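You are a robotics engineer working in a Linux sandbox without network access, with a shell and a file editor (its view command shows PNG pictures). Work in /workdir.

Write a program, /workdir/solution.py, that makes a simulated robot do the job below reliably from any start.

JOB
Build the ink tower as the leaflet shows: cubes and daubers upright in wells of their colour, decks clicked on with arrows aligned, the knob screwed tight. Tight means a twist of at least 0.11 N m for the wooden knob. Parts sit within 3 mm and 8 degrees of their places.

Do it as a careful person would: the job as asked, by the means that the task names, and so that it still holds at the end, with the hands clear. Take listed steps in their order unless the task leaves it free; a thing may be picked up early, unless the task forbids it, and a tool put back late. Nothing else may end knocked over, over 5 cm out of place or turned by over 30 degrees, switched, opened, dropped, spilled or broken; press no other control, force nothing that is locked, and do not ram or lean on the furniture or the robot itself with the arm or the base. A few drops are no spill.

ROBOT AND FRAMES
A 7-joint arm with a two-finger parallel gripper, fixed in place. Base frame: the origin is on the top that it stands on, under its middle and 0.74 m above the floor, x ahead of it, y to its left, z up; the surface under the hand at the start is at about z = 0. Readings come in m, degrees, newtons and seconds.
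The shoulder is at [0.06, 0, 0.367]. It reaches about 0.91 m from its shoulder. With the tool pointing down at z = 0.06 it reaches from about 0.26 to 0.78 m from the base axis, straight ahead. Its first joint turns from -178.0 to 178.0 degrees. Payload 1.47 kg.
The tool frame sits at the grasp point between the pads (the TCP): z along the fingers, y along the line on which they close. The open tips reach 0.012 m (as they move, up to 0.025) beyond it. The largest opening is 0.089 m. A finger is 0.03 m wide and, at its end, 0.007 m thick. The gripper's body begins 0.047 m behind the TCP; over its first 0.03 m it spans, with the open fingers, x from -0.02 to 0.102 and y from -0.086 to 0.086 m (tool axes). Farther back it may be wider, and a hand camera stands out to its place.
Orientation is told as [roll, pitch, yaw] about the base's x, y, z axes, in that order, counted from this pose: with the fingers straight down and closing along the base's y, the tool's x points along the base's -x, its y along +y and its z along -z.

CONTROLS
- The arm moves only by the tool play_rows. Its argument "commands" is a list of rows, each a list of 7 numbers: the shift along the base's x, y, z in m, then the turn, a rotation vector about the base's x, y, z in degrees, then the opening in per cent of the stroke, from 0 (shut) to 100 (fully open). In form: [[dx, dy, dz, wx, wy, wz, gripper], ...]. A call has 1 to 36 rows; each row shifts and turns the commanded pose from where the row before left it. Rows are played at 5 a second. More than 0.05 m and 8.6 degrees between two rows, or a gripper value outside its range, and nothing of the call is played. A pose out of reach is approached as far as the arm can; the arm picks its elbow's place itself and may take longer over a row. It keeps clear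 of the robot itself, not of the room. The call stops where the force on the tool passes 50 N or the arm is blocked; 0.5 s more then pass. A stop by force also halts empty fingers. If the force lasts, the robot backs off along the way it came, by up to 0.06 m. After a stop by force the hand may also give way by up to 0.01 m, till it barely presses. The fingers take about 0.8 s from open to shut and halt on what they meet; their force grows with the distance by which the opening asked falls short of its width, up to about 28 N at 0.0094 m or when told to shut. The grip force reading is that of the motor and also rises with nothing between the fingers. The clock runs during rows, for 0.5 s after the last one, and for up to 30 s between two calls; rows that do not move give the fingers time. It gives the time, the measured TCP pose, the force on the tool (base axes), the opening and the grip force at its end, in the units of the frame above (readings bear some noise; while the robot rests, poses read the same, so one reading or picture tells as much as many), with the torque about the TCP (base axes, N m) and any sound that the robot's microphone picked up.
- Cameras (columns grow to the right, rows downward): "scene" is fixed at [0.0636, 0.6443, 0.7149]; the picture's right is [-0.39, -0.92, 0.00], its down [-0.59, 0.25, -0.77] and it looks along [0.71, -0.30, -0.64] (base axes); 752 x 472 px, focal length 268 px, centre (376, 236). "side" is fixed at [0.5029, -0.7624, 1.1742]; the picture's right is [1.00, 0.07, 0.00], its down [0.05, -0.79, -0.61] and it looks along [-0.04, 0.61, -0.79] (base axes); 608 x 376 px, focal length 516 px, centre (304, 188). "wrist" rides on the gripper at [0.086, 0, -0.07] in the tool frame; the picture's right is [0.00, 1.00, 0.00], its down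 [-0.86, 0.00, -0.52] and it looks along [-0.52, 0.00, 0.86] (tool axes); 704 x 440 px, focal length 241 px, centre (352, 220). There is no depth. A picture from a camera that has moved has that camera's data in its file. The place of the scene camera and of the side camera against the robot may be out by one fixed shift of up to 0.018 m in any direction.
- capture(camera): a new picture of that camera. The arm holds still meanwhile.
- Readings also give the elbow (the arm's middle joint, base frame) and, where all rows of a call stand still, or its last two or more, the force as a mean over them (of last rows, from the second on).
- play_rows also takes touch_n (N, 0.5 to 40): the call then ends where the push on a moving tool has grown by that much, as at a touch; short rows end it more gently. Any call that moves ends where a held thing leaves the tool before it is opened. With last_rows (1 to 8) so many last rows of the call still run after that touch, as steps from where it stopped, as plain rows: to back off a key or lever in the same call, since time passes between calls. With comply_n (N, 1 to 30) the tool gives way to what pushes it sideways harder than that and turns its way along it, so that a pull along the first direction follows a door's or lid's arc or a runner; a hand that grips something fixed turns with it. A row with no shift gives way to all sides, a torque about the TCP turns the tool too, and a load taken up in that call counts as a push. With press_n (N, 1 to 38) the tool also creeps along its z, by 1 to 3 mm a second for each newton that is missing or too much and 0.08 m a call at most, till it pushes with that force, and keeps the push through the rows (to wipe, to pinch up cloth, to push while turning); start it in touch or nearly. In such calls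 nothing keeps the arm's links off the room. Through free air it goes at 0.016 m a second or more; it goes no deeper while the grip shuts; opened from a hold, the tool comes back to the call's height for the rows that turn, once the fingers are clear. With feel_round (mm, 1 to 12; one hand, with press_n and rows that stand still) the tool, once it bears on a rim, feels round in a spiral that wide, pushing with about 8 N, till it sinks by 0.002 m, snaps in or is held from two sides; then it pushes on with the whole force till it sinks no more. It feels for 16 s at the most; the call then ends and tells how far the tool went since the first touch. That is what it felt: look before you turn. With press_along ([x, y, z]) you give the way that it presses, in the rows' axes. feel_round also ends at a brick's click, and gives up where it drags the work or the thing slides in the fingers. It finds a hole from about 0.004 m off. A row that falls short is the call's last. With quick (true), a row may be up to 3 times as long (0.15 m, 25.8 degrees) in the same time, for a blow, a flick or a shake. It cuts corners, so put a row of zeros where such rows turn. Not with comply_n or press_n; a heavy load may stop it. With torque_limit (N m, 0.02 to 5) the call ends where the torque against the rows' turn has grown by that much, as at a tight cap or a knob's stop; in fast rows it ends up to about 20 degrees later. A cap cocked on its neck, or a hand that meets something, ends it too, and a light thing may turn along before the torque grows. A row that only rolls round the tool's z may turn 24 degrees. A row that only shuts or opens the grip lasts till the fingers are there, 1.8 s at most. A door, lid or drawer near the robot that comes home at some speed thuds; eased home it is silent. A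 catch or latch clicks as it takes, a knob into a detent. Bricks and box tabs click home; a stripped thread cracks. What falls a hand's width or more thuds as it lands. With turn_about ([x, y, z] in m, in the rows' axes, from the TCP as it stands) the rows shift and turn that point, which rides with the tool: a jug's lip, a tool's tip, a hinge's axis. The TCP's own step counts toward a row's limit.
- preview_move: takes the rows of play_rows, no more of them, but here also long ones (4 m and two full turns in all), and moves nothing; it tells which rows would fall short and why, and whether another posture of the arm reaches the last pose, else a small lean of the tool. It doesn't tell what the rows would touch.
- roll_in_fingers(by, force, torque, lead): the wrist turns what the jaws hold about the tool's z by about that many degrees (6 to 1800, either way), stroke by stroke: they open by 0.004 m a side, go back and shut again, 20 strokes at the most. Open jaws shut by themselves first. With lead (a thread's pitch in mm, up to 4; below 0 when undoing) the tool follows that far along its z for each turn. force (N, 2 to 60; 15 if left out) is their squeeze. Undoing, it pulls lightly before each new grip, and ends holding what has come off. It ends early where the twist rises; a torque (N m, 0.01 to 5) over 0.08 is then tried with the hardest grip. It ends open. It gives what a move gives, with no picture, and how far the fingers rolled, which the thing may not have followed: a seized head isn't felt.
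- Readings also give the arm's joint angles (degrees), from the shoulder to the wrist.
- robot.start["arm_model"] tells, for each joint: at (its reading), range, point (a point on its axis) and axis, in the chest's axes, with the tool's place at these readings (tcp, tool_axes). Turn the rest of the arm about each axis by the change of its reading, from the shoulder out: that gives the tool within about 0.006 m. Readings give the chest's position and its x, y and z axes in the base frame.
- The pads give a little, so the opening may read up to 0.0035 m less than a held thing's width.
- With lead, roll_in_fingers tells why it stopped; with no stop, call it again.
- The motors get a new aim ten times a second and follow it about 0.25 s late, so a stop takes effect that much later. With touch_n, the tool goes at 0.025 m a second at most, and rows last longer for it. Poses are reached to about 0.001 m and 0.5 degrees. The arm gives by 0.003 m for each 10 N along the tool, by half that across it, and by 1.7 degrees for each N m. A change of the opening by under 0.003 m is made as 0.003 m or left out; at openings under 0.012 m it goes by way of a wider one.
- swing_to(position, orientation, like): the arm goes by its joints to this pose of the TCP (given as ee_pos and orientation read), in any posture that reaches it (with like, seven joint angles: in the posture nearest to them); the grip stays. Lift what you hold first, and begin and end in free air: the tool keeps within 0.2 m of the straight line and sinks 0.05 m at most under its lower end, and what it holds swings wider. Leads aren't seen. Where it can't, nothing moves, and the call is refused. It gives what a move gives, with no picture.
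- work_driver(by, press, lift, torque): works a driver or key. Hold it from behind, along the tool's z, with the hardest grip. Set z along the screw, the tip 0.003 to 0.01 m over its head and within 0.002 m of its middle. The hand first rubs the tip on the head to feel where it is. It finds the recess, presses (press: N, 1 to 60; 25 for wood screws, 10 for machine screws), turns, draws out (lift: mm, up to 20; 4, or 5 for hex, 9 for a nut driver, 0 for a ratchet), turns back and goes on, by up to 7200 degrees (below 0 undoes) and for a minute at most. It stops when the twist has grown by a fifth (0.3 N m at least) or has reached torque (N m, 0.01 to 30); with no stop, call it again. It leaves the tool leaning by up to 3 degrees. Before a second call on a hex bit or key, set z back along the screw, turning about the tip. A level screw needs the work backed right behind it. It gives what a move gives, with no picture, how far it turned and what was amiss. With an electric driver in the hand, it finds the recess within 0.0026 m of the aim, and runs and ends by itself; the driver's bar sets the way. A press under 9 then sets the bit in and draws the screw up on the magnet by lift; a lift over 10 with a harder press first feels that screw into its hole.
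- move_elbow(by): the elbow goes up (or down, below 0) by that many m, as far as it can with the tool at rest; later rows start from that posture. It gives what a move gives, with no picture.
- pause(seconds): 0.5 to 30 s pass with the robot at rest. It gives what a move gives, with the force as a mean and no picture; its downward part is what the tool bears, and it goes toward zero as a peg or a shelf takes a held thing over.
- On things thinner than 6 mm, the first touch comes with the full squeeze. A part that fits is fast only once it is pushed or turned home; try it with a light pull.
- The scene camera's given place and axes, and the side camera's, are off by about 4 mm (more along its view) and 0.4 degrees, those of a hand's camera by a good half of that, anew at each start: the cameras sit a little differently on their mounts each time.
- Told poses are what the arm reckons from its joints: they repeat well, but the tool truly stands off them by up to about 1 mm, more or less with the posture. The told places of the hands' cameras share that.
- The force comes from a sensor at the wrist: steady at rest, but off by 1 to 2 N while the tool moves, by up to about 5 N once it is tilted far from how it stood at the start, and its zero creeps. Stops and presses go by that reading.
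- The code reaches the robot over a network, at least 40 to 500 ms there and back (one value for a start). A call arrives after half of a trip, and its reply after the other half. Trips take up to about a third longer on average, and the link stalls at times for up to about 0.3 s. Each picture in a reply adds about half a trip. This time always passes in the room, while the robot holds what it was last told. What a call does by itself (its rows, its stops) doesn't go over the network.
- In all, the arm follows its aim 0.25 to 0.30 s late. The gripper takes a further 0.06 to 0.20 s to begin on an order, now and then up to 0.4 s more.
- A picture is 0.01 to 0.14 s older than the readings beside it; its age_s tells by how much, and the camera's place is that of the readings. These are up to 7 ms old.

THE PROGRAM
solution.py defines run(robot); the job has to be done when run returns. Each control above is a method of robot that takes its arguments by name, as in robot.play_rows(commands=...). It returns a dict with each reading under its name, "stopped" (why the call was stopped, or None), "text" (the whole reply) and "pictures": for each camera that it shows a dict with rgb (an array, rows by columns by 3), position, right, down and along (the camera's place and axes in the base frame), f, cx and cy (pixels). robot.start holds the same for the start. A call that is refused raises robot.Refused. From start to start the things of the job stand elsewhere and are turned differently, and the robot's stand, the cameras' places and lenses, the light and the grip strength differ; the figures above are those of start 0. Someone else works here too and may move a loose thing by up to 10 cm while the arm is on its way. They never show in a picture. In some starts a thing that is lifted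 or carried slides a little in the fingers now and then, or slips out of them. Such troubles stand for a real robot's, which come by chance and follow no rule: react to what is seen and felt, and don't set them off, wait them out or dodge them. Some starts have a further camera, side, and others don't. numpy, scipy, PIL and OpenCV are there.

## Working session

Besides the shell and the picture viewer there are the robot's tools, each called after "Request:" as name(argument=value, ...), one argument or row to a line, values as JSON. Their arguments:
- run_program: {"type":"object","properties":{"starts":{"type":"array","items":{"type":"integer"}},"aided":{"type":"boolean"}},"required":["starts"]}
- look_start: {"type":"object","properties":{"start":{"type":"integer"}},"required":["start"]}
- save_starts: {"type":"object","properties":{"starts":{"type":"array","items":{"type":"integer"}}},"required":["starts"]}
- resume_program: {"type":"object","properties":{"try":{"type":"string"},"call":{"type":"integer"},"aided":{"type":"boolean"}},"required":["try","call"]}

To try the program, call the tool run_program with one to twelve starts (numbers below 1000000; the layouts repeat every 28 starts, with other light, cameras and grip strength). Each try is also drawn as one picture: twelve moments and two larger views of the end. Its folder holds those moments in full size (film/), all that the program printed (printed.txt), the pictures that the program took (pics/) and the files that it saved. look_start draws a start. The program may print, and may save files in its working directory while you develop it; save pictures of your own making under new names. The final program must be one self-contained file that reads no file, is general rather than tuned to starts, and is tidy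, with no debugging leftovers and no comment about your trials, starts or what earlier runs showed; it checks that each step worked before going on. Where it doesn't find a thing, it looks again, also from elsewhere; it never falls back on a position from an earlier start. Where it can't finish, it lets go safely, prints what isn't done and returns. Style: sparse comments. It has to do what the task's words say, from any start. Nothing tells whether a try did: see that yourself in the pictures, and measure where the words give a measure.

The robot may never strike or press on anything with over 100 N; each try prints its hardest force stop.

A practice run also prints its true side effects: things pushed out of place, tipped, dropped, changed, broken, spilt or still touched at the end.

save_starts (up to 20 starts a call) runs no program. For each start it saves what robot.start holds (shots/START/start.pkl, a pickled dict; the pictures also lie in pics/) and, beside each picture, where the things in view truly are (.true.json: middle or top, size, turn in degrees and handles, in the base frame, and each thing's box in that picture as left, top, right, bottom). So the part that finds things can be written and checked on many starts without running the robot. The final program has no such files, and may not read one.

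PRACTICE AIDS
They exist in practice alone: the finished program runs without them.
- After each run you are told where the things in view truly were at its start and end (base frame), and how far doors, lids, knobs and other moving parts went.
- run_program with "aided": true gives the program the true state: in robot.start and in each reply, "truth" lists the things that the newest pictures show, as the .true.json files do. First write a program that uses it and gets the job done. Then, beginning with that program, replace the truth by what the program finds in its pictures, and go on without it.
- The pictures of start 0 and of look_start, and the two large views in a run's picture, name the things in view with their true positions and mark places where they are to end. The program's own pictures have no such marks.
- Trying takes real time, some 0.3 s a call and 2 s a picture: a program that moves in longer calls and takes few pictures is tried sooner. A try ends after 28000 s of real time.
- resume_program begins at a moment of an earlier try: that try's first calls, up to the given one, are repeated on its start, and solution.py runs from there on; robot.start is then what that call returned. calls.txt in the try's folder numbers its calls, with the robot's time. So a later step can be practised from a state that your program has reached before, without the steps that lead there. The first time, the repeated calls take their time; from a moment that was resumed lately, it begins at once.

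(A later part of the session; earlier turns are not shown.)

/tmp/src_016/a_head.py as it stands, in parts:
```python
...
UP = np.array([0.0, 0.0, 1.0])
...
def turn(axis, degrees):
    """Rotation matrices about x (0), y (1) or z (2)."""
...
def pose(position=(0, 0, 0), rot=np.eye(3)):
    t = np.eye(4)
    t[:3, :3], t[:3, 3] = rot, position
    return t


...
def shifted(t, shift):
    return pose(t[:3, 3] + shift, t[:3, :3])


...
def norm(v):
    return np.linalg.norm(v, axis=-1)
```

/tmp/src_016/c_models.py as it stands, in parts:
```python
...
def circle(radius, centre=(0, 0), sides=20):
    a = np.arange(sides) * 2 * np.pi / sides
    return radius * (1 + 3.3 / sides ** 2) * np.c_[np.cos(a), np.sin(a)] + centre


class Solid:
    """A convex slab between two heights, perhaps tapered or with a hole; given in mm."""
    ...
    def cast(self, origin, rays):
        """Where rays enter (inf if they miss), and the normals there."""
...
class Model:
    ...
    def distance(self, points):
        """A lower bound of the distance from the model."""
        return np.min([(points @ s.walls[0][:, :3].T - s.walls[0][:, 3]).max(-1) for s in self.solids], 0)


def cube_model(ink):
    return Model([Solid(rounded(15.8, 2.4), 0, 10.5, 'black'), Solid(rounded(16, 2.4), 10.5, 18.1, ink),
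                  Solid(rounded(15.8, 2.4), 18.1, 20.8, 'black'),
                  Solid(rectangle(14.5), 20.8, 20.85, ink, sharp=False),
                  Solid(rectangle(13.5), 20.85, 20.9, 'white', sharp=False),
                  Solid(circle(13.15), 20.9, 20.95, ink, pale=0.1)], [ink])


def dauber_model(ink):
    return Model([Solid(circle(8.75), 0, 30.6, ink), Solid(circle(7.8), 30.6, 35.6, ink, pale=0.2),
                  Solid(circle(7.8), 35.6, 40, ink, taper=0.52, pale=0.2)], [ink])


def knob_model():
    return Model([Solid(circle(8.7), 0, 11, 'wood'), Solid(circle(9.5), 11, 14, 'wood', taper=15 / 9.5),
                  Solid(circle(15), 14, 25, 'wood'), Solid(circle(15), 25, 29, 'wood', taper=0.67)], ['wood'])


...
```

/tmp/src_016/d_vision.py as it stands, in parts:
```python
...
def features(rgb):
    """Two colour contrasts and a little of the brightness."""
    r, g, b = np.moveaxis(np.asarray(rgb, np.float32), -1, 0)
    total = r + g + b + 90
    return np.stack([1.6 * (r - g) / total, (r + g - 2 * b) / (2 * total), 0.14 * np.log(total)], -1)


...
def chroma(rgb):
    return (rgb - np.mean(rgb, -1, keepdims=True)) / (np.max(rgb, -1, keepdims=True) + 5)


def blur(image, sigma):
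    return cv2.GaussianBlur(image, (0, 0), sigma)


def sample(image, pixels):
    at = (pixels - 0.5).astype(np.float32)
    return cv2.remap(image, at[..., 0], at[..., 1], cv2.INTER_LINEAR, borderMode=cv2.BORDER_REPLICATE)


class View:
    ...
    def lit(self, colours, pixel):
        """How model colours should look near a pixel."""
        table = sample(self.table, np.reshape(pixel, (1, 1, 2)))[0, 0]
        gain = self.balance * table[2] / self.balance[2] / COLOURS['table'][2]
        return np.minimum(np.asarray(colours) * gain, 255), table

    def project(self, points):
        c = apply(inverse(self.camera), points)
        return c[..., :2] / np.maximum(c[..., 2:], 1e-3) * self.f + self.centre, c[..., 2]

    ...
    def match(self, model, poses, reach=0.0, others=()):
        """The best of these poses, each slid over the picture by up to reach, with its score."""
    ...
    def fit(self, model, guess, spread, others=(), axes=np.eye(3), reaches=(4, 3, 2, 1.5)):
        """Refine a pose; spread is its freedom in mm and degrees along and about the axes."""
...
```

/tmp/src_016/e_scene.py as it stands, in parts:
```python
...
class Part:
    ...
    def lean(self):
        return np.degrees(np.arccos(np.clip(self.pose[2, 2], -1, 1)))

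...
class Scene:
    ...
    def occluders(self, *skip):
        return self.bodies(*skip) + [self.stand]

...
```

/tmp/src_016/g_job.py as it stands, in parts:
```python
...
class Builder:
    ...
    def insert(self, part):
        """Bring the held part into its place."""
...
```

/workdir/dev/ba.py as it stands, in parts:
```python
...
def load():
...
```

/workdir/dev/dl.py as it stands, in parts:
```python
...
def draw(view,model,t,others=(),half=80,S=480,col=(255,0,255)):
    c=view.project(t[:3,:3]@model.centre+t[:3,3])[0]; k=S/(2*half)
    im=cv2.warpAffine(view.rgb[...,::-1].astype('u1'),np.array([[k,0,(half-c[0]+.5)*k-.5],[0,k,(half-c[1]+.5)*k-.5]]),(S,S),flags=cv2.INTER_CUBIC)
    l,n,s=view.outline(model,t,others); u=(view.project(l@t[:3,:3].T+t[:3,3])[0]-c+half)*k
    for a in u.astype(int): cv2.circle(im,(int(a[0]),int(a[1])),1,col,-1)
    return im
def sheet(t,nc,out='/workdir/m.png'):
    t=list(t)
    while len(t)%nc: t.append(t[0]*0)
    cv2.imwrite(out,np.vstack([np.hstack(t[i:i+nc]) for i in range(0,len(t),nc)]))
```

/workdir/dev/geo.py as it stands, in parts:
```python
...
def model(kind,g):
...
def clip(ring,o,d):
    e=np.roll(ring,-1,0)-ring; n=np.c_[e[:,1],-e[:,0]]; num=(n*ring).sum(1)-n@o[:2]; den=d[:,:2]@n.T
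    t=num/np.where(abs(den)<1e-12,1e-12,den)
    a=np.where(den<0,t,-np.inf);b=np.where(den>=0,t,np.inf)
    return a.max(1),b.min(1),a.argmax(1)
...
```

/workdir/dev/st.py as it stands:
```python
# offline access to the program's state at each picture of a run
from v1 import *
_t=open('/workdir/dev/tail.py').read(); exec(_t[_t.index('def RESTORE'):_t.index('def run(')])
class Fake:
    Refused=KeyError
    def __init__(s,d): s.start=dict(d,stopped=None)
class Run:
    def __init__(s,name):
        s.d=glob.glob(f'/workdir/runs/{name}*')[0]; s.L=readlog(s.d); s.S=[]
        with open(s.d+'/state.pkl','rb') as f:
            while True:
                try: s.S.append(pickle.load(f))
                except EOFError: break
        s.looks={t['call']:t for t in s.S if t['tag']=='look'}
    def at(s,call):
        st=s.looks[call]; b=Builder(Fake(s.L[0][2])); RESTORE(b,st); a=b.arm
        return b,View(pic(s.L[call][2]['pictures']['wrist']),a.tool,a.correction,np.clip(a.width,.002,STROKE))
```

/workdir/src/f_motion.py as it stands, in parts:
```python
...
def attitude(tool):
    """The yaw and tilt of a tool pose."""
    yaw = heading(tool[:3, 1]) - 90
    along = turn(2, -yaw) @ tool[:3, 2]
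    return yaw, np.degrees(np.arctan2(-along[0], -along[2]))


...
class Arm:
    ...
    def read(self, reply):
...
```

```bash
cd /workdir; ls runs; cat dev/v1.py | head -30; cat dev/p1.py; grep -h 'touched\|pushed' runs/015*/my.txt runs/016_start0/my.txt | cut -c1-60 | head -50 | paste - -
```

```text
003_start2
004_start2
005_start0
005_start10
006_start3
007_start3
008_start3
009_start3
010_start3
011_start3
012_start3
013_start0
013_start1
014_start10
015_start10
016_start0
016_start43
016_start49
from dl import *; core(globals())
base=deck_model(['pink','orange','red','purple'],15,51,59)
def toolof(o): return pose(o['ee_pos'],Rotation.from_euler('xyz',o['orientation'],degrees=True).as_matrix()@DOWN)
M={'tower base':base,'cube deck':deck_model(['yellow','green','teal','blue'],5,41,49),'dauber deck':deck_model(['pink','red','green','blue'],5,56,66,True),'wooden knob':knob_model()}
for i in INKS: M[i+' cube']=cube_model(i)
for i in ('pink','red','green','blue'): M[i+' dauber']=dauber_model(i)
def tp(t): return pose((*t['centre'][:2],0),turn(2,t['yaw']))
if __name__=='__main__':
  ims=[]
  for s in (0,10):
    L=readlog(f'../runs/005_start{s}'); T=truth(s); V=[]; t0=time.time()
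    for n,kw,o in L:
        if 'ee_pos' in o: last=o
        if n=='capture': V.append(View(pic(o['pictures']['wrist']),tool=toolof(last)))
    print(time.time()-t0); t0=time.time()
    for sub in (V[5:],V[6:],V[4:],V[5:8]):
        C,t=calibrate(sub,base,tp(T['tower base']))
        print(s,C[:3,3]*1000,Rotation.from_matrix(C[:3,:3]).as_rotvec(degrees=True),t[:3,3]*1000,heading(t[:3,0]),T['tower base']['centre'],time.time()-t0)
    C,t=calibrate(V[5:],base,tp(T['tower base']))
    for v in V: v.camera=v.told@C
    for n,m in M.items():
        out=[]
        for v in V[4:]:
            g=tp(T[n])
            if v.sees(m,g)<.9 or norm(v.camera[:3,3]-g[:3,3])>.3: continue
            t,sh=v.fit(m,g,(9,9,9,0,0,20)); out.append('%s %.1f (%.2f)'%((t[:3,3]-g[:3,3])*1000,wrap(heading(t[:3,0])-T[n]['yaw']),sh))
            if len(out)==1 and s==10 or n=='tower base' and len(out)==2: ims.append(draw(v,m,t,half=m.radius*1500,S=400))
        if out: print(n,' | '.join(out))
  sheet(ims,4)
# offline planner test with true poses
from v1 import *
class Fake:
    Refused=KeyError
    def __init__(s,d): s.start=dict(d,stopped=None)
def setup(s):
    d=pickle.load(open(f'../shots/{s}/start.pkl','rb')); T=truth(s); b=Builder(Fake(d)); sc=b.scene
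    for p in [sc.tower]+sc.loose:
        n=p.name if p.name!='knob' else 'wooden knob'
        p.pose=p.last_seen=tp(T[n]) if n in T else pose((.02,.3,0))
    f=f'/tmp/leaf{s}.npy'
    if not os.path.exists(f): np.save(f,find_leaflet([View(d['pictures']['wrist'],toolof(d))]))
    sc.backdrop=[(backdrop_model(),np.load(f))]
    b.table=np.array([p.pose[:2,3] for p in [sc.tower]+sc.loose]); return b
def go(b,q,out):
    ch=next(b.planner.routes(b.arm.q,q,b.arm.spheres(),b.arm.held),None)
    if ch is None: out.append('NOROUTE'); 
    elif len(ch)>1: out.append('v%d'%len(ch))
    b.arm.q=q
if __name__=='__main__':
  for s in map(int,sys.argv[1:]):
    b=setup(s); sc=b.scene; arm=b.arm; t0=time.time(); line=[]
    if b.planner.hardest_seat()>EASY_SEAT: sc.tower.pose=shifted(sc.tower.pose,next(b.planner.tower_shifts())); line.append('SHIFT')
    for p in list(sc.loose):
        out=[]; show=False
        try:
            if p.kind.name=='deck':
                for o in b.neighbours(sc.tower,.2):
                    if o is p: continue
                    later=Planner(sc.at_turn_of(o)).all_picks(o,arm.q)
                    if not (later and later[0].cost<330):
                        st,_=b.choose_pick(o,True); g=inverse(st.tool)@o.pose; o.pose=b.resting_place(o,st.tool,g,arm.q).tool@g; out.append('EARLY %s %.0f@%.0f'%(o.name,st.cost,attitude(st.tool)[1])); show=True
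            for k in range(3):
                st,aside=b.choose_pick(p,False); arm.width=.06; go(b,st.posture,out)
                out.append('%.0f'%st.cost+('@%.0f'%attitude(st.tool)[1] if aside else '')+(' q56 %.0f %.0f'%tuple(st.posture[4:6]) if abs(st.posture[4])>40 else '')); show|=st.cost>150
                arm.held=p; arm.grasp=inverse(st.tool)@p.pose; arm.width=p.kind.width
                if not aside: break
                r=b.resting_place(p,st.tool,arm.grasp,arm.q); go(b,r.posture,out); p.pose=r.tool@arm.grasp; arm.held=None
            se=b.planner.seats(p,arm.q,arm.grasp)
            if not se: out.append('NOSEAT')
            else: go(b,se[0].posture,out); out.append('s%.0f'%se[0].cost+('F' if abs(se[0].posture[4])>100 else '')); show|=se[0].cost>150
        except Trouble as e: out.append('NO '+str(e))
        arm.held=None; sc.build_in(p)
        if show or 'NO' in ''.join(out): line.append(p.name+' '+' '.join(out))
    t=sc.backdrop[0][1]; print(s,'%.0fs leaf %.2f %.2f %.0f'%(time.time()-t0,t[0,3],t[1,3],heading(t[:,0])),' | '.join(line),flush=True)
   touched [ 0.13 -0.06  0.29] tool frame [-0.    0.15]	   touched [ 0.06 -0.48  3.83] tool frame [-0.4   0.25]
   pushed [ 0.16 -0.38  0.13]	   touched [0.64 0.34 3.56] tool frame [-0.58 -0.46]
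   pushed [0.74 0.14 0.36]	   touched [ 0.9   0.01 -0.42] tool frame [-0.37 -0.82]
   touched [ 0.52 -0.15  1.15] tool frame [-0.07 -0.54]	   pushed [ 0.42 -0.35  1.05]
   touched [-0.1   0.05  2.98] tool frame [ 0.02 -0.1 ]	   pushed [ 0.5  -0.05 -0.42]
   touched [ 0.63 -0.05  4.22] tool frame [0.22 0.61]	   pushed [ 0.23 -0.35  0.32]
   touched [ 0.45 -0.4   0.72] tool frame [ 0.19 -0.57]	   touched [-0.01  0.29  3.81] tool frame [-0.28  0.12]
   pushed [-0.31  0.39  0.01]	   touched [-0.51  0.43  1.58] tool frame [-0.64 -0.2 ]
   pushed [-0.51  0.53  1.48]	   touched [-0.28  0.28  7.15] tool frame [-0.22 -0.33]
   pushed [ 0.12  0.18 -0.55]	   touched [ 0.04 -0.4  -0.07] tool frame [-0.4  -0.01]
   touched [ 0.29 -0.46 -0.4 ] tool frame [ 0.05 -0.55]	   touched [0.4  0.05 7.36] tool frame [-0.01 -0.42]
   pushed [ 0.9   0.35 -0.24]	   touched [0.22 0.11 7.13] tool frame [ 0.17 -0.21]
   touched [-0.3  -0.05 -0.12] tool frame [-0.3  -0.05]	   touched [ 0.07 -0.51 -0.07] tool frame [-0.09  0.51]
   touched [-0.2   0.3  -0.05] tool frame [0.09 0.35]	   touched [0.23 0.23 0.24] tool frame [-0.29  0.15]
   touched [ 0.38 -0.31  0.72] tool frame [0.27 0.41]	   touched [0.51 0.09 0.07] tool frame [ 0.06 -0.52]
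   touched [-0.28  0.3   3.34] tool frame [-0.18 -0.37]	   pushed [-0.08  0.2  -0.06]
   touched [ 0.14 -0.23  0.24] tool frame [-0.06 -0.26]	   touched [-0.05  0.06  0.07] tool frame [0.03 0.07]
   touched [0.2  0.31 1.7 ] tool frame [-0.28  0.23]	   pushed [0.2  0.11 1.6 ]
   touched [-0.19 -0.27  6.89] tool frame [0.04 0.33]	   pushed [ 0.31 -0.17 -0.31]
   touched [0.09 0.17 6.93] tool frame [ 0.18 -0.04]	   pushed [ 0.29 -0.23 -0.47]
   touched [-0.16  0.07 -0.6 ] tool frame [ 0.16 -0.06]	   touched [ 0.1  -0.37  6.95] tool frame [ 0.34 -0.18]
   pushed [ 0.4  -0.17 -0.75]	
```

```bash
cd /workdir/dev; export OMP_NUM_THREADS=1 OPENBLAS_NUM_THREADS=1; cat > s1.py <<'E'
from st import *
for name in sys.argv[1:]:
    r=Run(name); prev=None
    for c,s in r.looks.items():
        if not s['held'] or s['held']=='tower base': prev=None; continue
        b,v=r.at(c); a=b.arm; p=a.held
        if abs(a.tool[2,2])<.99: continue
        if prev!=s['held'] or a.tool[2,3]<0.06 and a.tool[2,3]<0.045 and abs((a.tool@a.grasp)[2,3])<0.003: prev=s['held']; continue
        level=turn(2,attitude(a.tool)[0]); t0=a.tool@a.grasp; o=b.scene.occluders(p)
        fits=[v.fit(p.model,shifted(t0,-UP*d),(0.2,0.2,1.5,0,0.3*(p.kind.repeat>0),0),o,level,(3,2,1.5)) for d in (0,.003,.006,.009)]
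        print(name[-7:],c,p.name.ljust(12),'cl %.2f'%b.clarity,' | '.join('%5.1f %.2f'%((t0-t)[2,3]*1000,sh) for t,sh in fits))
E
python s1.py 015 016_start0 > /tmp/s1a.txt & python s1.py 016_start43 016_start49 014 > /tmp/s1b.txt; wait; cat /tmp/s1a.txt /tmp/s1b.txt | awk '{ if ($0 ~ /./) print }' | python -c "
import sys
n=0
for l in sys.stdin:
    f=[tuple(map(float,x.split()[-2:])) for x in l.split('|')]
    b=max(f,key=lambda x:x[1]); n+=1
    if abs(b[0])>0.7 or b[1]<0.45: print(l.rstrip())
print(n)"
```

```text
015 292 pink dauber  cl 0.27  -0.6 0.24 |   0.1 0.24 |   6.0 0.03 |   9.0 0.00
015 295 pink dauber  cl 0.27   0.1 0.30 |   2.6 0.04 |   6.0 0.06 |   9.0 0.00
015 373 knob         cl 0.32  -1.0 0.57 |  -0.2 0.45 |   6.0 0.00 |   9.0 0.00
_start0 107 cube deck    cl 0.65   4.5 0.65 |   4.5 0.65 |   4.6 0.65 |   4.6 0.65
_start0 109 cube deck    cl 0.65   4.1 0.37 |   4.6 0.47 |   4.6 0.47 |   7.8 0.11
_start0 217 yellow cube  cl 0.75   2.8 0.81 |   2.8 0.81 |   2.9 0.81 |   9.0 0.06
_start0 272 teal cube    cl 0.60   0.5 0.09 |   4.5 0.86 |   4.6 0.86 |   7.7 0.21
_start0 274 teal cube    cl 0.60   0.2 0.08 |   4.2 0.99 |   4.3 0.99 |   7.8 0.24
_start0 351 pink dauber  cl 0.25  -0.4 0.41 |   3.0 0.03 |   6.8 0.06 |   9.0 0.04
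_start0 353 pink dauber  cl 0.25  -0.4 0.41 |   3.0 0.00 |   6.0 0.00 |   9.0 0.00
_start0 371 pink dauber  cl 0.31   0.2 0.35 |   4.0 0.21 |   6.0 0.07 |   9.0 0.00
_start0 467 knob         cl 0.38  -0.9 0.57 |  -0.5 0.56 |   6.0 0.00 |   9.0 0.00
_start0 484 knob         cl 0.47  -0.9 0.68 |  -0.7 0.59 |   6.0 0.00 |   9.0 0.00
_start0 501 knob         cl 0.47  -1.1 0.64 |  -0.8 0.60 |   6.0 0.00 |   9.0 0.00
_start0 518 knob         cl 0.43  -1.0 0.66 |  -0.9 0.67 |   6.0 0.00 |   9.0 0.00
_start0 535 knob         cl 0.42  -1.0 0.58 |   0.3 0.36 |   6.0 0.00 |   9.0 0.00
121
```

```bash
cd /workdir; rm -rf /tmp/src_pre; cp -r src /tmp/src_pre
python - <<'E'
import re
p='/workdir/src/c_models.py'; s=open(p).read()
s=s.replace('''        return np.min([(points @ s.walls[0][:, :3].T - s.walls[0][:, 3]).max(-1) for s in self.solids], 0)
''','''        return np.min([(points @ s.walls[0][:, :3].T - s.walls[0][:, 3]).max(-1) for s in self.solids], 0)

    def skin(self, rng, count=500):
        """Points spread over the surface, with their normals, the areas they stand for and their colours."""
        found, colours = [], np.array([s.colour for s in self.solids])
        for axis in np.vstack([np.eye(3), -np.eye(3)]):
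            eye, span = self.centre + 5 * axis, (self.high - self.low) * (axis == 0)
            rays = span * rng.uniform(-0.5, 0.5, (count, 3)) - 5 * axis
            enter, normals = (np.array(a) for a in zip(*(s.cast(eye, rays) for s in self.solids)))
            first, normal = enter.argmin(0), normals[enter.argmin(0), np.arange(count)]
            facing = normal @ axis
            i = np.flatnonzero((enter.min(0) < np.inf) & (facing >= abs(normal).max(1)))
            area = span[axis == 0].prod() / count / facing[i]
            found.append(np.c_[eye + rays[i] * enter.min(0)[i, None], normal[i], area, colours[first[i]]])
        points, normal, area, colour = np.split(rng.permutation(np.vstack(found)), [3, 6, 7], 1)
        return points, normal, area[:, 0], colour
''')
s=s.replace('''    return Model([Solid(circle(8.7), 0, 11, 'wood'), Solid(circle(9.5), 11, 14, 'wood', taper=15 / 9.5),
                  Solid(circle(15), 14, 25, 'wood'), Solid(circle(15), 25, 29, 'wood', taper=0.67)], ['wood'])''','''    return Model([Solid(circle(3.8), 0, 0.05, 'black', sharp=False), Solid(circle(8.7), 0.05, 11, 'wood'),
                  Solid(circle(9.5), 11, 14, 'wood', taper=15 / 9.5), Solid(circle(15), 14, 25, 'wood'),
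                  Solid(circle(15), 25, 29, 'wood', taper=0.67)], ['wood'])''')
open(p,'w').write(s)
E
cat > src/d_vision2.py <<'E'
class Evidence:
    """Where a picture shows a model's colours rather than the known things."""

    def __init__(self, view, colours, bodies, point):
        self.view = view
        grid = np.stack(np.meshgrid(*(np.arange(n) * 2 + 1.0 for n in view.size // 2)), -1)
        depth, known, name, owner = (a.reshape(grid.shape[:2] + a.shape[1:]) for a in view.cast(bodies, grid.reshape(-1, 2)))
        spot = np.clip(view.project(point)[0], 0, view.size - 1)
        known = np.where(owner[..., None] < 0, sample(view.table, grid), view.lit(known, spot)[0])
        rays = view.rays(grid)
        depth = np.minimum(depth, view.camera[2, 3] / np.maximum(-rays[..., 2], 1e-3))
        self.depth, known, usable = (a.repeat(2, 0).repeat(2, 1) for a in (depth, known, (name != 'hand') & (name != 'back')))
        seen = features(blur(view.rgb, 0.6))

        def misfit(rgb, shades, shifts=((0, 0),)):
            drawn = [features(rgb * shade) for shade in shades]
            return np.min([((seen - (np.roll(d, s, (0, 1)) if any(s) else d)) ** 2).sum(-1) for d in drawn for s in shifts], 0)

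        other = misfit(known, (1, 0.78, 0.58), ((0, 0), (0, 2), (0, -2), (2, 0), (-2, 0)))
        own = np.array([misfit(colour, (1, 0.8, 0.62)) for colour in view.lit(colours, spot)[0]])
        self.gain = np.float32((other - own) / (other + own + 0.04 ** 2) * usable)

    def rate(self, rot, position, points, normal, area, shade):
        """For each pose, how much of the picture a surface would explain there."""
        view = self.view
        rot = view.camera[:3, :3].T @ rot
        at = points @ rot.transpose(0, 2, 1) + ((position - view.camera[:3, 3]) @ view.camera[:3, :3])[:, None]
        depth = np.maximum(at[..., 2], 0.02)
        size = np.maximum(-(at * (normal @ rot.transpose(0, 2, 1))).sum(-1), 0) * area / (at ** 2).sum(-1) ** 1.5
        col, row = (np.clip(at[..., k] / depth * view.f + view.centre[k], 0, view.size[k] - 1).astype(int) for k in (0, 1))
        return (self.gain[shade, row, col] * size * (depth < self.depth[row, col] + 0.002)).sum(1)

    def hints(self, shade, count, rng):
        """Points just in front of the known things, where the picture shows this colour."""
        weight = np.maximum(blur(self.gain[shade], 1.2), 0.01).astype(float).ravel() ** 4
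        row, col = np.divmod(rng.choice(len(weight), count, p=weight / weight.sum()), self.view.size[0])
        depth = self.depth[row, col] - rng.uniform(0.005, 0.04, count)
        return self.view.camera[:3, 3] + self.view.rays(np.c_[col, row] + 0.5) * depth[:, None]
E
ls src; python - <<'E'
import sys; sys.path.insert(0,'/workdir/dev')
from st import *
for n,c0 in (('016_start49',70),('016_start0',536)):
    r=Run(n); print(n,[(c,(s['tool'][:3,3]*1000).round().astype(int).tolist()) for c,s in r.looks.items() if c>=c0][:14])
E
```

```text
a_head.py
b_arm.py
c_models.py
d_vision.py
d_vision2.py
e_scene.py
f_motion.py
g_job.py
016_start49 [(72, [314, -226, 33]), (75, [173, -326, 138]), (80, [172, -326, 220]), (82, [172, -327, 220]), (84, [172, -327, 220]), (86, [172, -326, 220]), (88, [352, 112, 220]), (90, [352, 113, 220]), (92, [352, 113, 220]), (95, [227, -577, 220]), (97, [228, -576, 220]), (99, [227, -576, 219]), (101, [317, -155, 220]), (103, [316, -155, 220])]
016_start0 [(537, [621, -60, 127]), (541, [621, -60, 220]), (543, [620, -60, 220]), (545, [621, -60, 360])]
```

```bash
cd /workdir; cat > src/d_vision2.py <<'E'


class Evidence:
    """Where a picture shows a part's colours rather than the known things."""

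    def __init__(self, view, colours, bodies, unknown, point):
        self.view = view
        grid = np.stack(np.meshgrid(*(np.arange(n) * 2 + 1.0 for n in view.size // 2)), -1)
        depth, known, _, owner = (a.reshape(grid.shape[:2] + a.shape[1:]) for a in view.cast(bodies + unknown, grid.reshape(-1, 2)))
        spot = np.clip(view.project(point)[0], 0, view.size - 1)
        known = np.where(owner[..., None] < 0, sample(view.table, grid), view.lit(known, spot)[0])
        depth = np.minimum(depth, view.camera[2, 3] / np.maximum(-view.rays(grid)[..., 2], 0.2))
        usable = cv2.erode(np.float32((owner < len(bodies)) & (depth < 0.6)), np.ones((3, 3)))
        self.depth, known, usable = (a.repeat(2, 0).repeat(2, 1) for a in (depth, known, usable))
        seen = features(blur(view.rgb, 0.6))

        def misfit(rgb):
            return np.min([((seen - features(rgb * shade)) ** 2).sum(-1) for shade in (1, 0.78, 0.6)], 0)

        other = np.min([misfit(np.roll(known, step, (0, 1))) for step in ((0, 0), (0, 2), (0, -2), (2, 0), (-2, 0))], 0)
        own = np.array([misfit(colour) for colour in view.lit(colours, spot)[0]])
        self.gain = (other - own) / (other + own + 0.04 ** 2) * usable

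    def rate(self, rot, position, points, normal, area, colour):
        """For each pose of a surface, how much of the picture it explains, and how much it covers."""
        view = self.view
        back = np.float32(rot.transpose(0, 2, 1) @ view.camera[:3, :3])
        at = points @ back + np.float32((position - view.camera[:3, 3]) @ view.camera[:3, :3])[:, None]
        depth = np.maximum(at[..., 2], 0.02)
        col, row = (np.clip(at[..., k] / depth * view.f + view.centre[k], 0, view.size[k] - 1).astype(int) for k in (0, 1))
        size = np.maximum(-np.einsum('nki,nki->nk', at, normal @ back), 0) * area / np.einsum('nki,nki->nk', at, at) ** 1.5
        size *= depth < self.depth[row, col] + 0.002
        return np.array([(self.gain[colour, row, col] * size).sum(1), size.sum(1)])

    def hints(self, colour, count, rng):
        """Points just in front of the known things, where the picture shows this colour."""
        weight = np.maximum(blur(self.gain[colour], 1.2), 0.01).astype(float).ravel() ** 4
        row, col = np.divmod(rng.choice(len(weight), count, p=weight / weight.sum()), self.view.size[0])
        depth = self.depth[row, col] - rng.uniform(0.005, 0.04, count)
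        return self.view.camera[:3, 3] + self.view.rays(np.c_[col, row] + 0.5) * depth[:, None]


def hunt(model, views, bodies, unknown, point, allowed):
    """The pose, of any kind, in which a model best explains the pictures, and how well (up to 1)."""
    rng = np.random.default_rng(len(views))
    points, normal, area, colour = model.skin(rng)
    colours, colour = np.unique(colour, axis=0, return_inverse=True)
    skin = [np.float32(a) for a in (points - model.centre, normal, area)] + [colour.ravel()]
    evidence = [Evidence(view, colours, bodies, unknown, point) for view in views]
    vivid = norm(chroma(colours)).argmax()

    def rate(rot, middle, detail):
        part = [a[:detail] for a in skin]
        gain, size = sum(e.rate(rot, middle, *part) for e in evidence)
        sunk = np.maximum(-(rot[:, 2] @ part[0].T).min(1) - middle[:, 2] - 0.001, 0)
        return np.where(allowed(middle), gain - size * sunk / 0.02, -np.inf), size

    middle = np.vstack([e.hints(vivid, 4500 // len(views), rng) for e in evidence])
    middle += rng.normal(0, 0.3 * model.radius, middle.shape)
    rot = Rotation.random(len(middle), random_state=rng).as_matrix()
    score = rate(rot, middle, 150)[0]
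    turns = Rotation.create_group('O').as_matrix()
    for keep, detail, rounds, step, varied in ((300, 150, 30, 0.25, 0), (60, 400, 40, 0.1, 4), (24, 900, 50, 0.07, 2), (4, None, 60, 0.03, 0)):
        best = np.argsort(-score)
        rot = np.concatenate([rot[best[:keep]], (rot[best[:varied], None] @ turns).reshape(-1, 3, 3)])
        middle = np.concatenate([middle[best[:keep]], middle[best[:varied]].repeat(len(turns), 0)])
        score = rate(rot, middle, detail)[0]
        for _ in range(rounds):
            leap = rng.normal(0, step, (2, len(rot), 3)) * rng.uniform(0, 1, (2, len(rot), 1))
            new_rot, new_middle = rot @ Rotation.from_rotvec(2 * leap[0]).as_matrix(), middle + model.radius * leap[1]
            new_score = rate(new_rot, new_middle, detail)[0]
            better = new_score > score
            rot[better], middle[better], score[better] = new_rot[better], new_middle[better], new_score[better]
    k = score.argmax()
    return pose(middle[k], rot[k]) @ pose(-model.centre), score[k] / (rate(rot, middle, None)[1][k] + 1e-9)
E
cd dev; cat > u1.py <<'E'
from st import *
def run1(name,calls,pn,ims):
    r=Run(name); V=[r.at(c)[1] for c in calls]; b=r.at(calls[0])[0]; sc=b.scene; p=[x for x in sc.loose if x.name==pn][0]
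    pt=p.last_seen[:3,3]*(1,1,0); bodies=[(q.model,q.pose) for q in [sc.tower]+sc.loose if q is not p and q.pose is not None]
    for sub in [V]+[[v] for v in V[:2]]:
        t0=time.time(); t,s=hunt(p.model,sub,bodies,sc.backdrop+[sc.stand],pt,lambda m:norm(m[:,:2]-pt[:2])<.5); p.pose=t
        print(pn,len(sub),p.middle()*1000,'lean %.0f'%p.lean(),'score %.2f'%s,['%.2f'%(v.match(p.model,[t],0,sc.occluders(p))[0] or -1) for v in sub],'%.1fs'%(time.time()-t0))
        if sub is V:
            for v in V: ims.append(draw(v,p.model,t,sc.occluders(p),half=35,S=300))
    return V,p,bodies,sc,pt
ims=[]
run1('016_start49',[80,82,84,86],'red cube',ims)
run1('016_start0',[541,543,545],'knob',ims)
sheet(ims,4)
E
export OMP_NUM_THREADS=1 OPENBLAS_NUM_THREADS=1; python u1.py
```

```text
red cube 4 [ 173.09 -330.13   26.24] lean 6 score 0.19 ['0.96', '0.93', '0.96', '0.95'] 4.2s
red cube 1 [ 175.98 -329.8    20.4 ] lean 12 score 0.30 ['0.96'] 1.1s
red cube 1 [ 174.63 -324.35   15.11] lean 8 score 0.36 ['0.94'] 1.1s
knob 3 [603.92   4.02  15.39] lean 47 score 0.25 ['0.76', '0.78', '0.80'] 3.5s
knob 1 [603.22   3.06  26.39] lean 43 score 0.36 ['0.77'] 1.2s
knob 1 [606.39   1.93  21.7 ] lean 51 score 0.16 ['0.79'] 1.3s
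```

View /workdir/m.png

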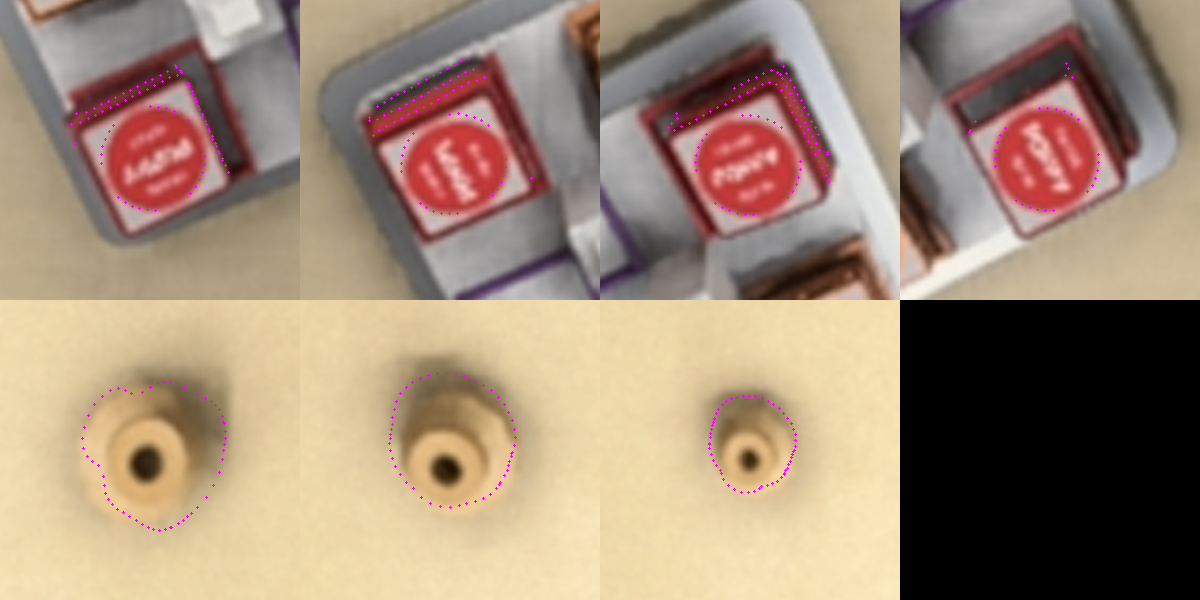

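```bash
cd /workdir/dev; cat > u2.py <<'E'
from st import *
def maps(name,call,pn,pt,ims):
    r=Run(name); b,v=r.at(call); sc=b.scene; p=[x for x in sc.loose if x.name==pn][0]
    bodies=[(q.model,q.pose) for q in [sc.tower]+sc.loose if q is not p and q.pose is not None]
    cols=np.unique(p.model.skin(np.random.default_rng(0))[3],axis=0); e=Evidence(v,cols,bodies,sc.backdrop+[sc.stand],pt)
    c=v.project(pt)[0].astype(int); sl=np.s_[c[1]-30:c[1]+30,c[0]-30:c[0]+30]; up=lambda a:cv2.resize(np.uint8(np.clip(a,0,255)),(240,240),interpolation=cv2.INTER_NEAREST)
    row=[up(v.rgb[sl][...,::-1])]+[up(np.stack([128-g[sl]*128,128-abs(g[sl])*100,128+g[sl]*128],-1)) for g in e.gain]
    ims+=row+[row[0]*0]*(5-len(row)); print(cols, v.lit(cols,c)[0], v.lit(cols,c)[1]); return v,c
ims=[]
maps('016_start49',80,'red cube',np.array([.172,-.331,.029]),ims)
maps('016_start49',84,'red cube',np.array([.172,-.331,.029]),ims)
v,c=maps('016_start0',541,'knob',np.array([.603,.001,.015]),ims)
print(v.rgb[c[1]-2,c[0]-20:c[0]+22:2].astype(int).tolist())
sheet(ims,5)
E
python u2.py
```

```text
[[ 52.   48.   44. ]
 [222.   64.   60. ]
 [224.  221.  215. ]
 [225.3  83.1  79.5]] [[ 43.26  38.92  35.87]
 [184.67  51.9   48.92]
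 [186.33 179.22 175.3 ]
 [187.42  67.39  64.82]] [170.7  154.63 126.38]
[[ 52.   48.   44. ]
 [222.   64.   60. ]
 [224.  221.  215. ]
 [225.3  83.1  79.5]] [[ 45.04  40.67  37.8 ]
 [192.28  54.23  51.54]
 [194.02 187.25 184.68]
 [195.14  70.41  68.29]] [175.55 159.9  133.14]
[[ 52.  48.  44.]
 [228. 192. 130.]] [[ 53.82  49.33  45.17]
 [235.97 197.3  133.45]] [224.75 203.03 159.11]
[[223, 199, 158], [220, 195, 156], [212, 190, 150], [217, 193, 147], [236, 206, 155], [235, 203, 154], [229, 196, 148], [207, 168, 113], [219, 177, 117], [219, 179, 125], [154, 123, 80], [109, 82, 48], [145, 115, 75], [213, 174, 121], [226, 185, 128], [209, 171, 121], [139, 109, 68], [135, 107, 71], [137, 115, 83], [151, 134, 100], [168, 147, 112]]
```

View /workdir/m.png

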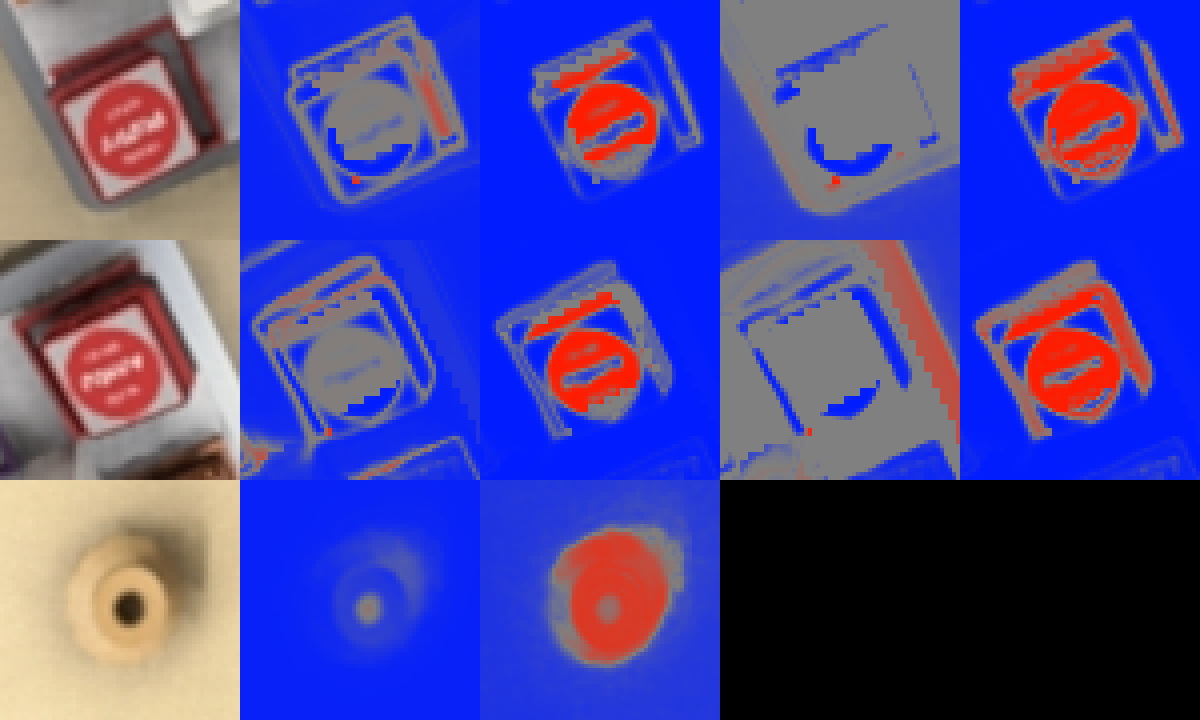

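```bash
cd /workdir; python - <<'E'
import json,glob
f=glob.glob('shots/0/pics/*wrist.true.json')[0]; d=json.load(open(f)); print(d.keys()); 
for t in d['things'][:20:4]: print(t)
E
ls runs/016_start0 | head -20; grep -i 'knob' runs/016_start0/printed.txt | head -5
```

```text
dict_keys(['time_s', 'things'])
{'name': 'tower base', 'centre': [0.36, -0.048, 0.03], 'size': [0.12, 0.12, 0.059], 'yaw': -72.0, 'tilt': 0, 'foot_top_z': [0.0, 0.059], 'box': [473, 77, 566, 179]}
{'name': 'sealed purple cube', 'centre': [0.445, 0.164, 0.011], 'size': [0.032, 0.032, 0.021], 'yaw': 68.0, 'tilt': 0, 'foot_top_z': [0.0, 0.021], 'box': [606, 173, 647, 200]}
{'name': 'sealed blue cube', 'centre': [0.417, 0.092, 0.011], 'size': [0.032, 0.032, 0.021], 'yaw': 105.0, 'tilt': 0, 'foot_top_z': [0.0, 0.021], 'box': [575, 157, 611, 183]}
{'name': 'blue dauber', 'centre': [0.265, 0.358, 0.02], 'size': [0.018, 0.018, 0.04], 'yaw': -9.0, 'tilt': 0, 'foot_top_z': [0.0, 0.04]}
calls.txt
film
film.png
log.pkl
my.txt
pics
printed.txt
solution.py
state.pkl
Trouble: the knob has slid in the fingers
Trouble: the knob has slid in the fingers
Trouble: the knob has slid in the fingers
Trouble: the knob has slid in the fingers
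Trouble: the knob has slid in the fingers
```

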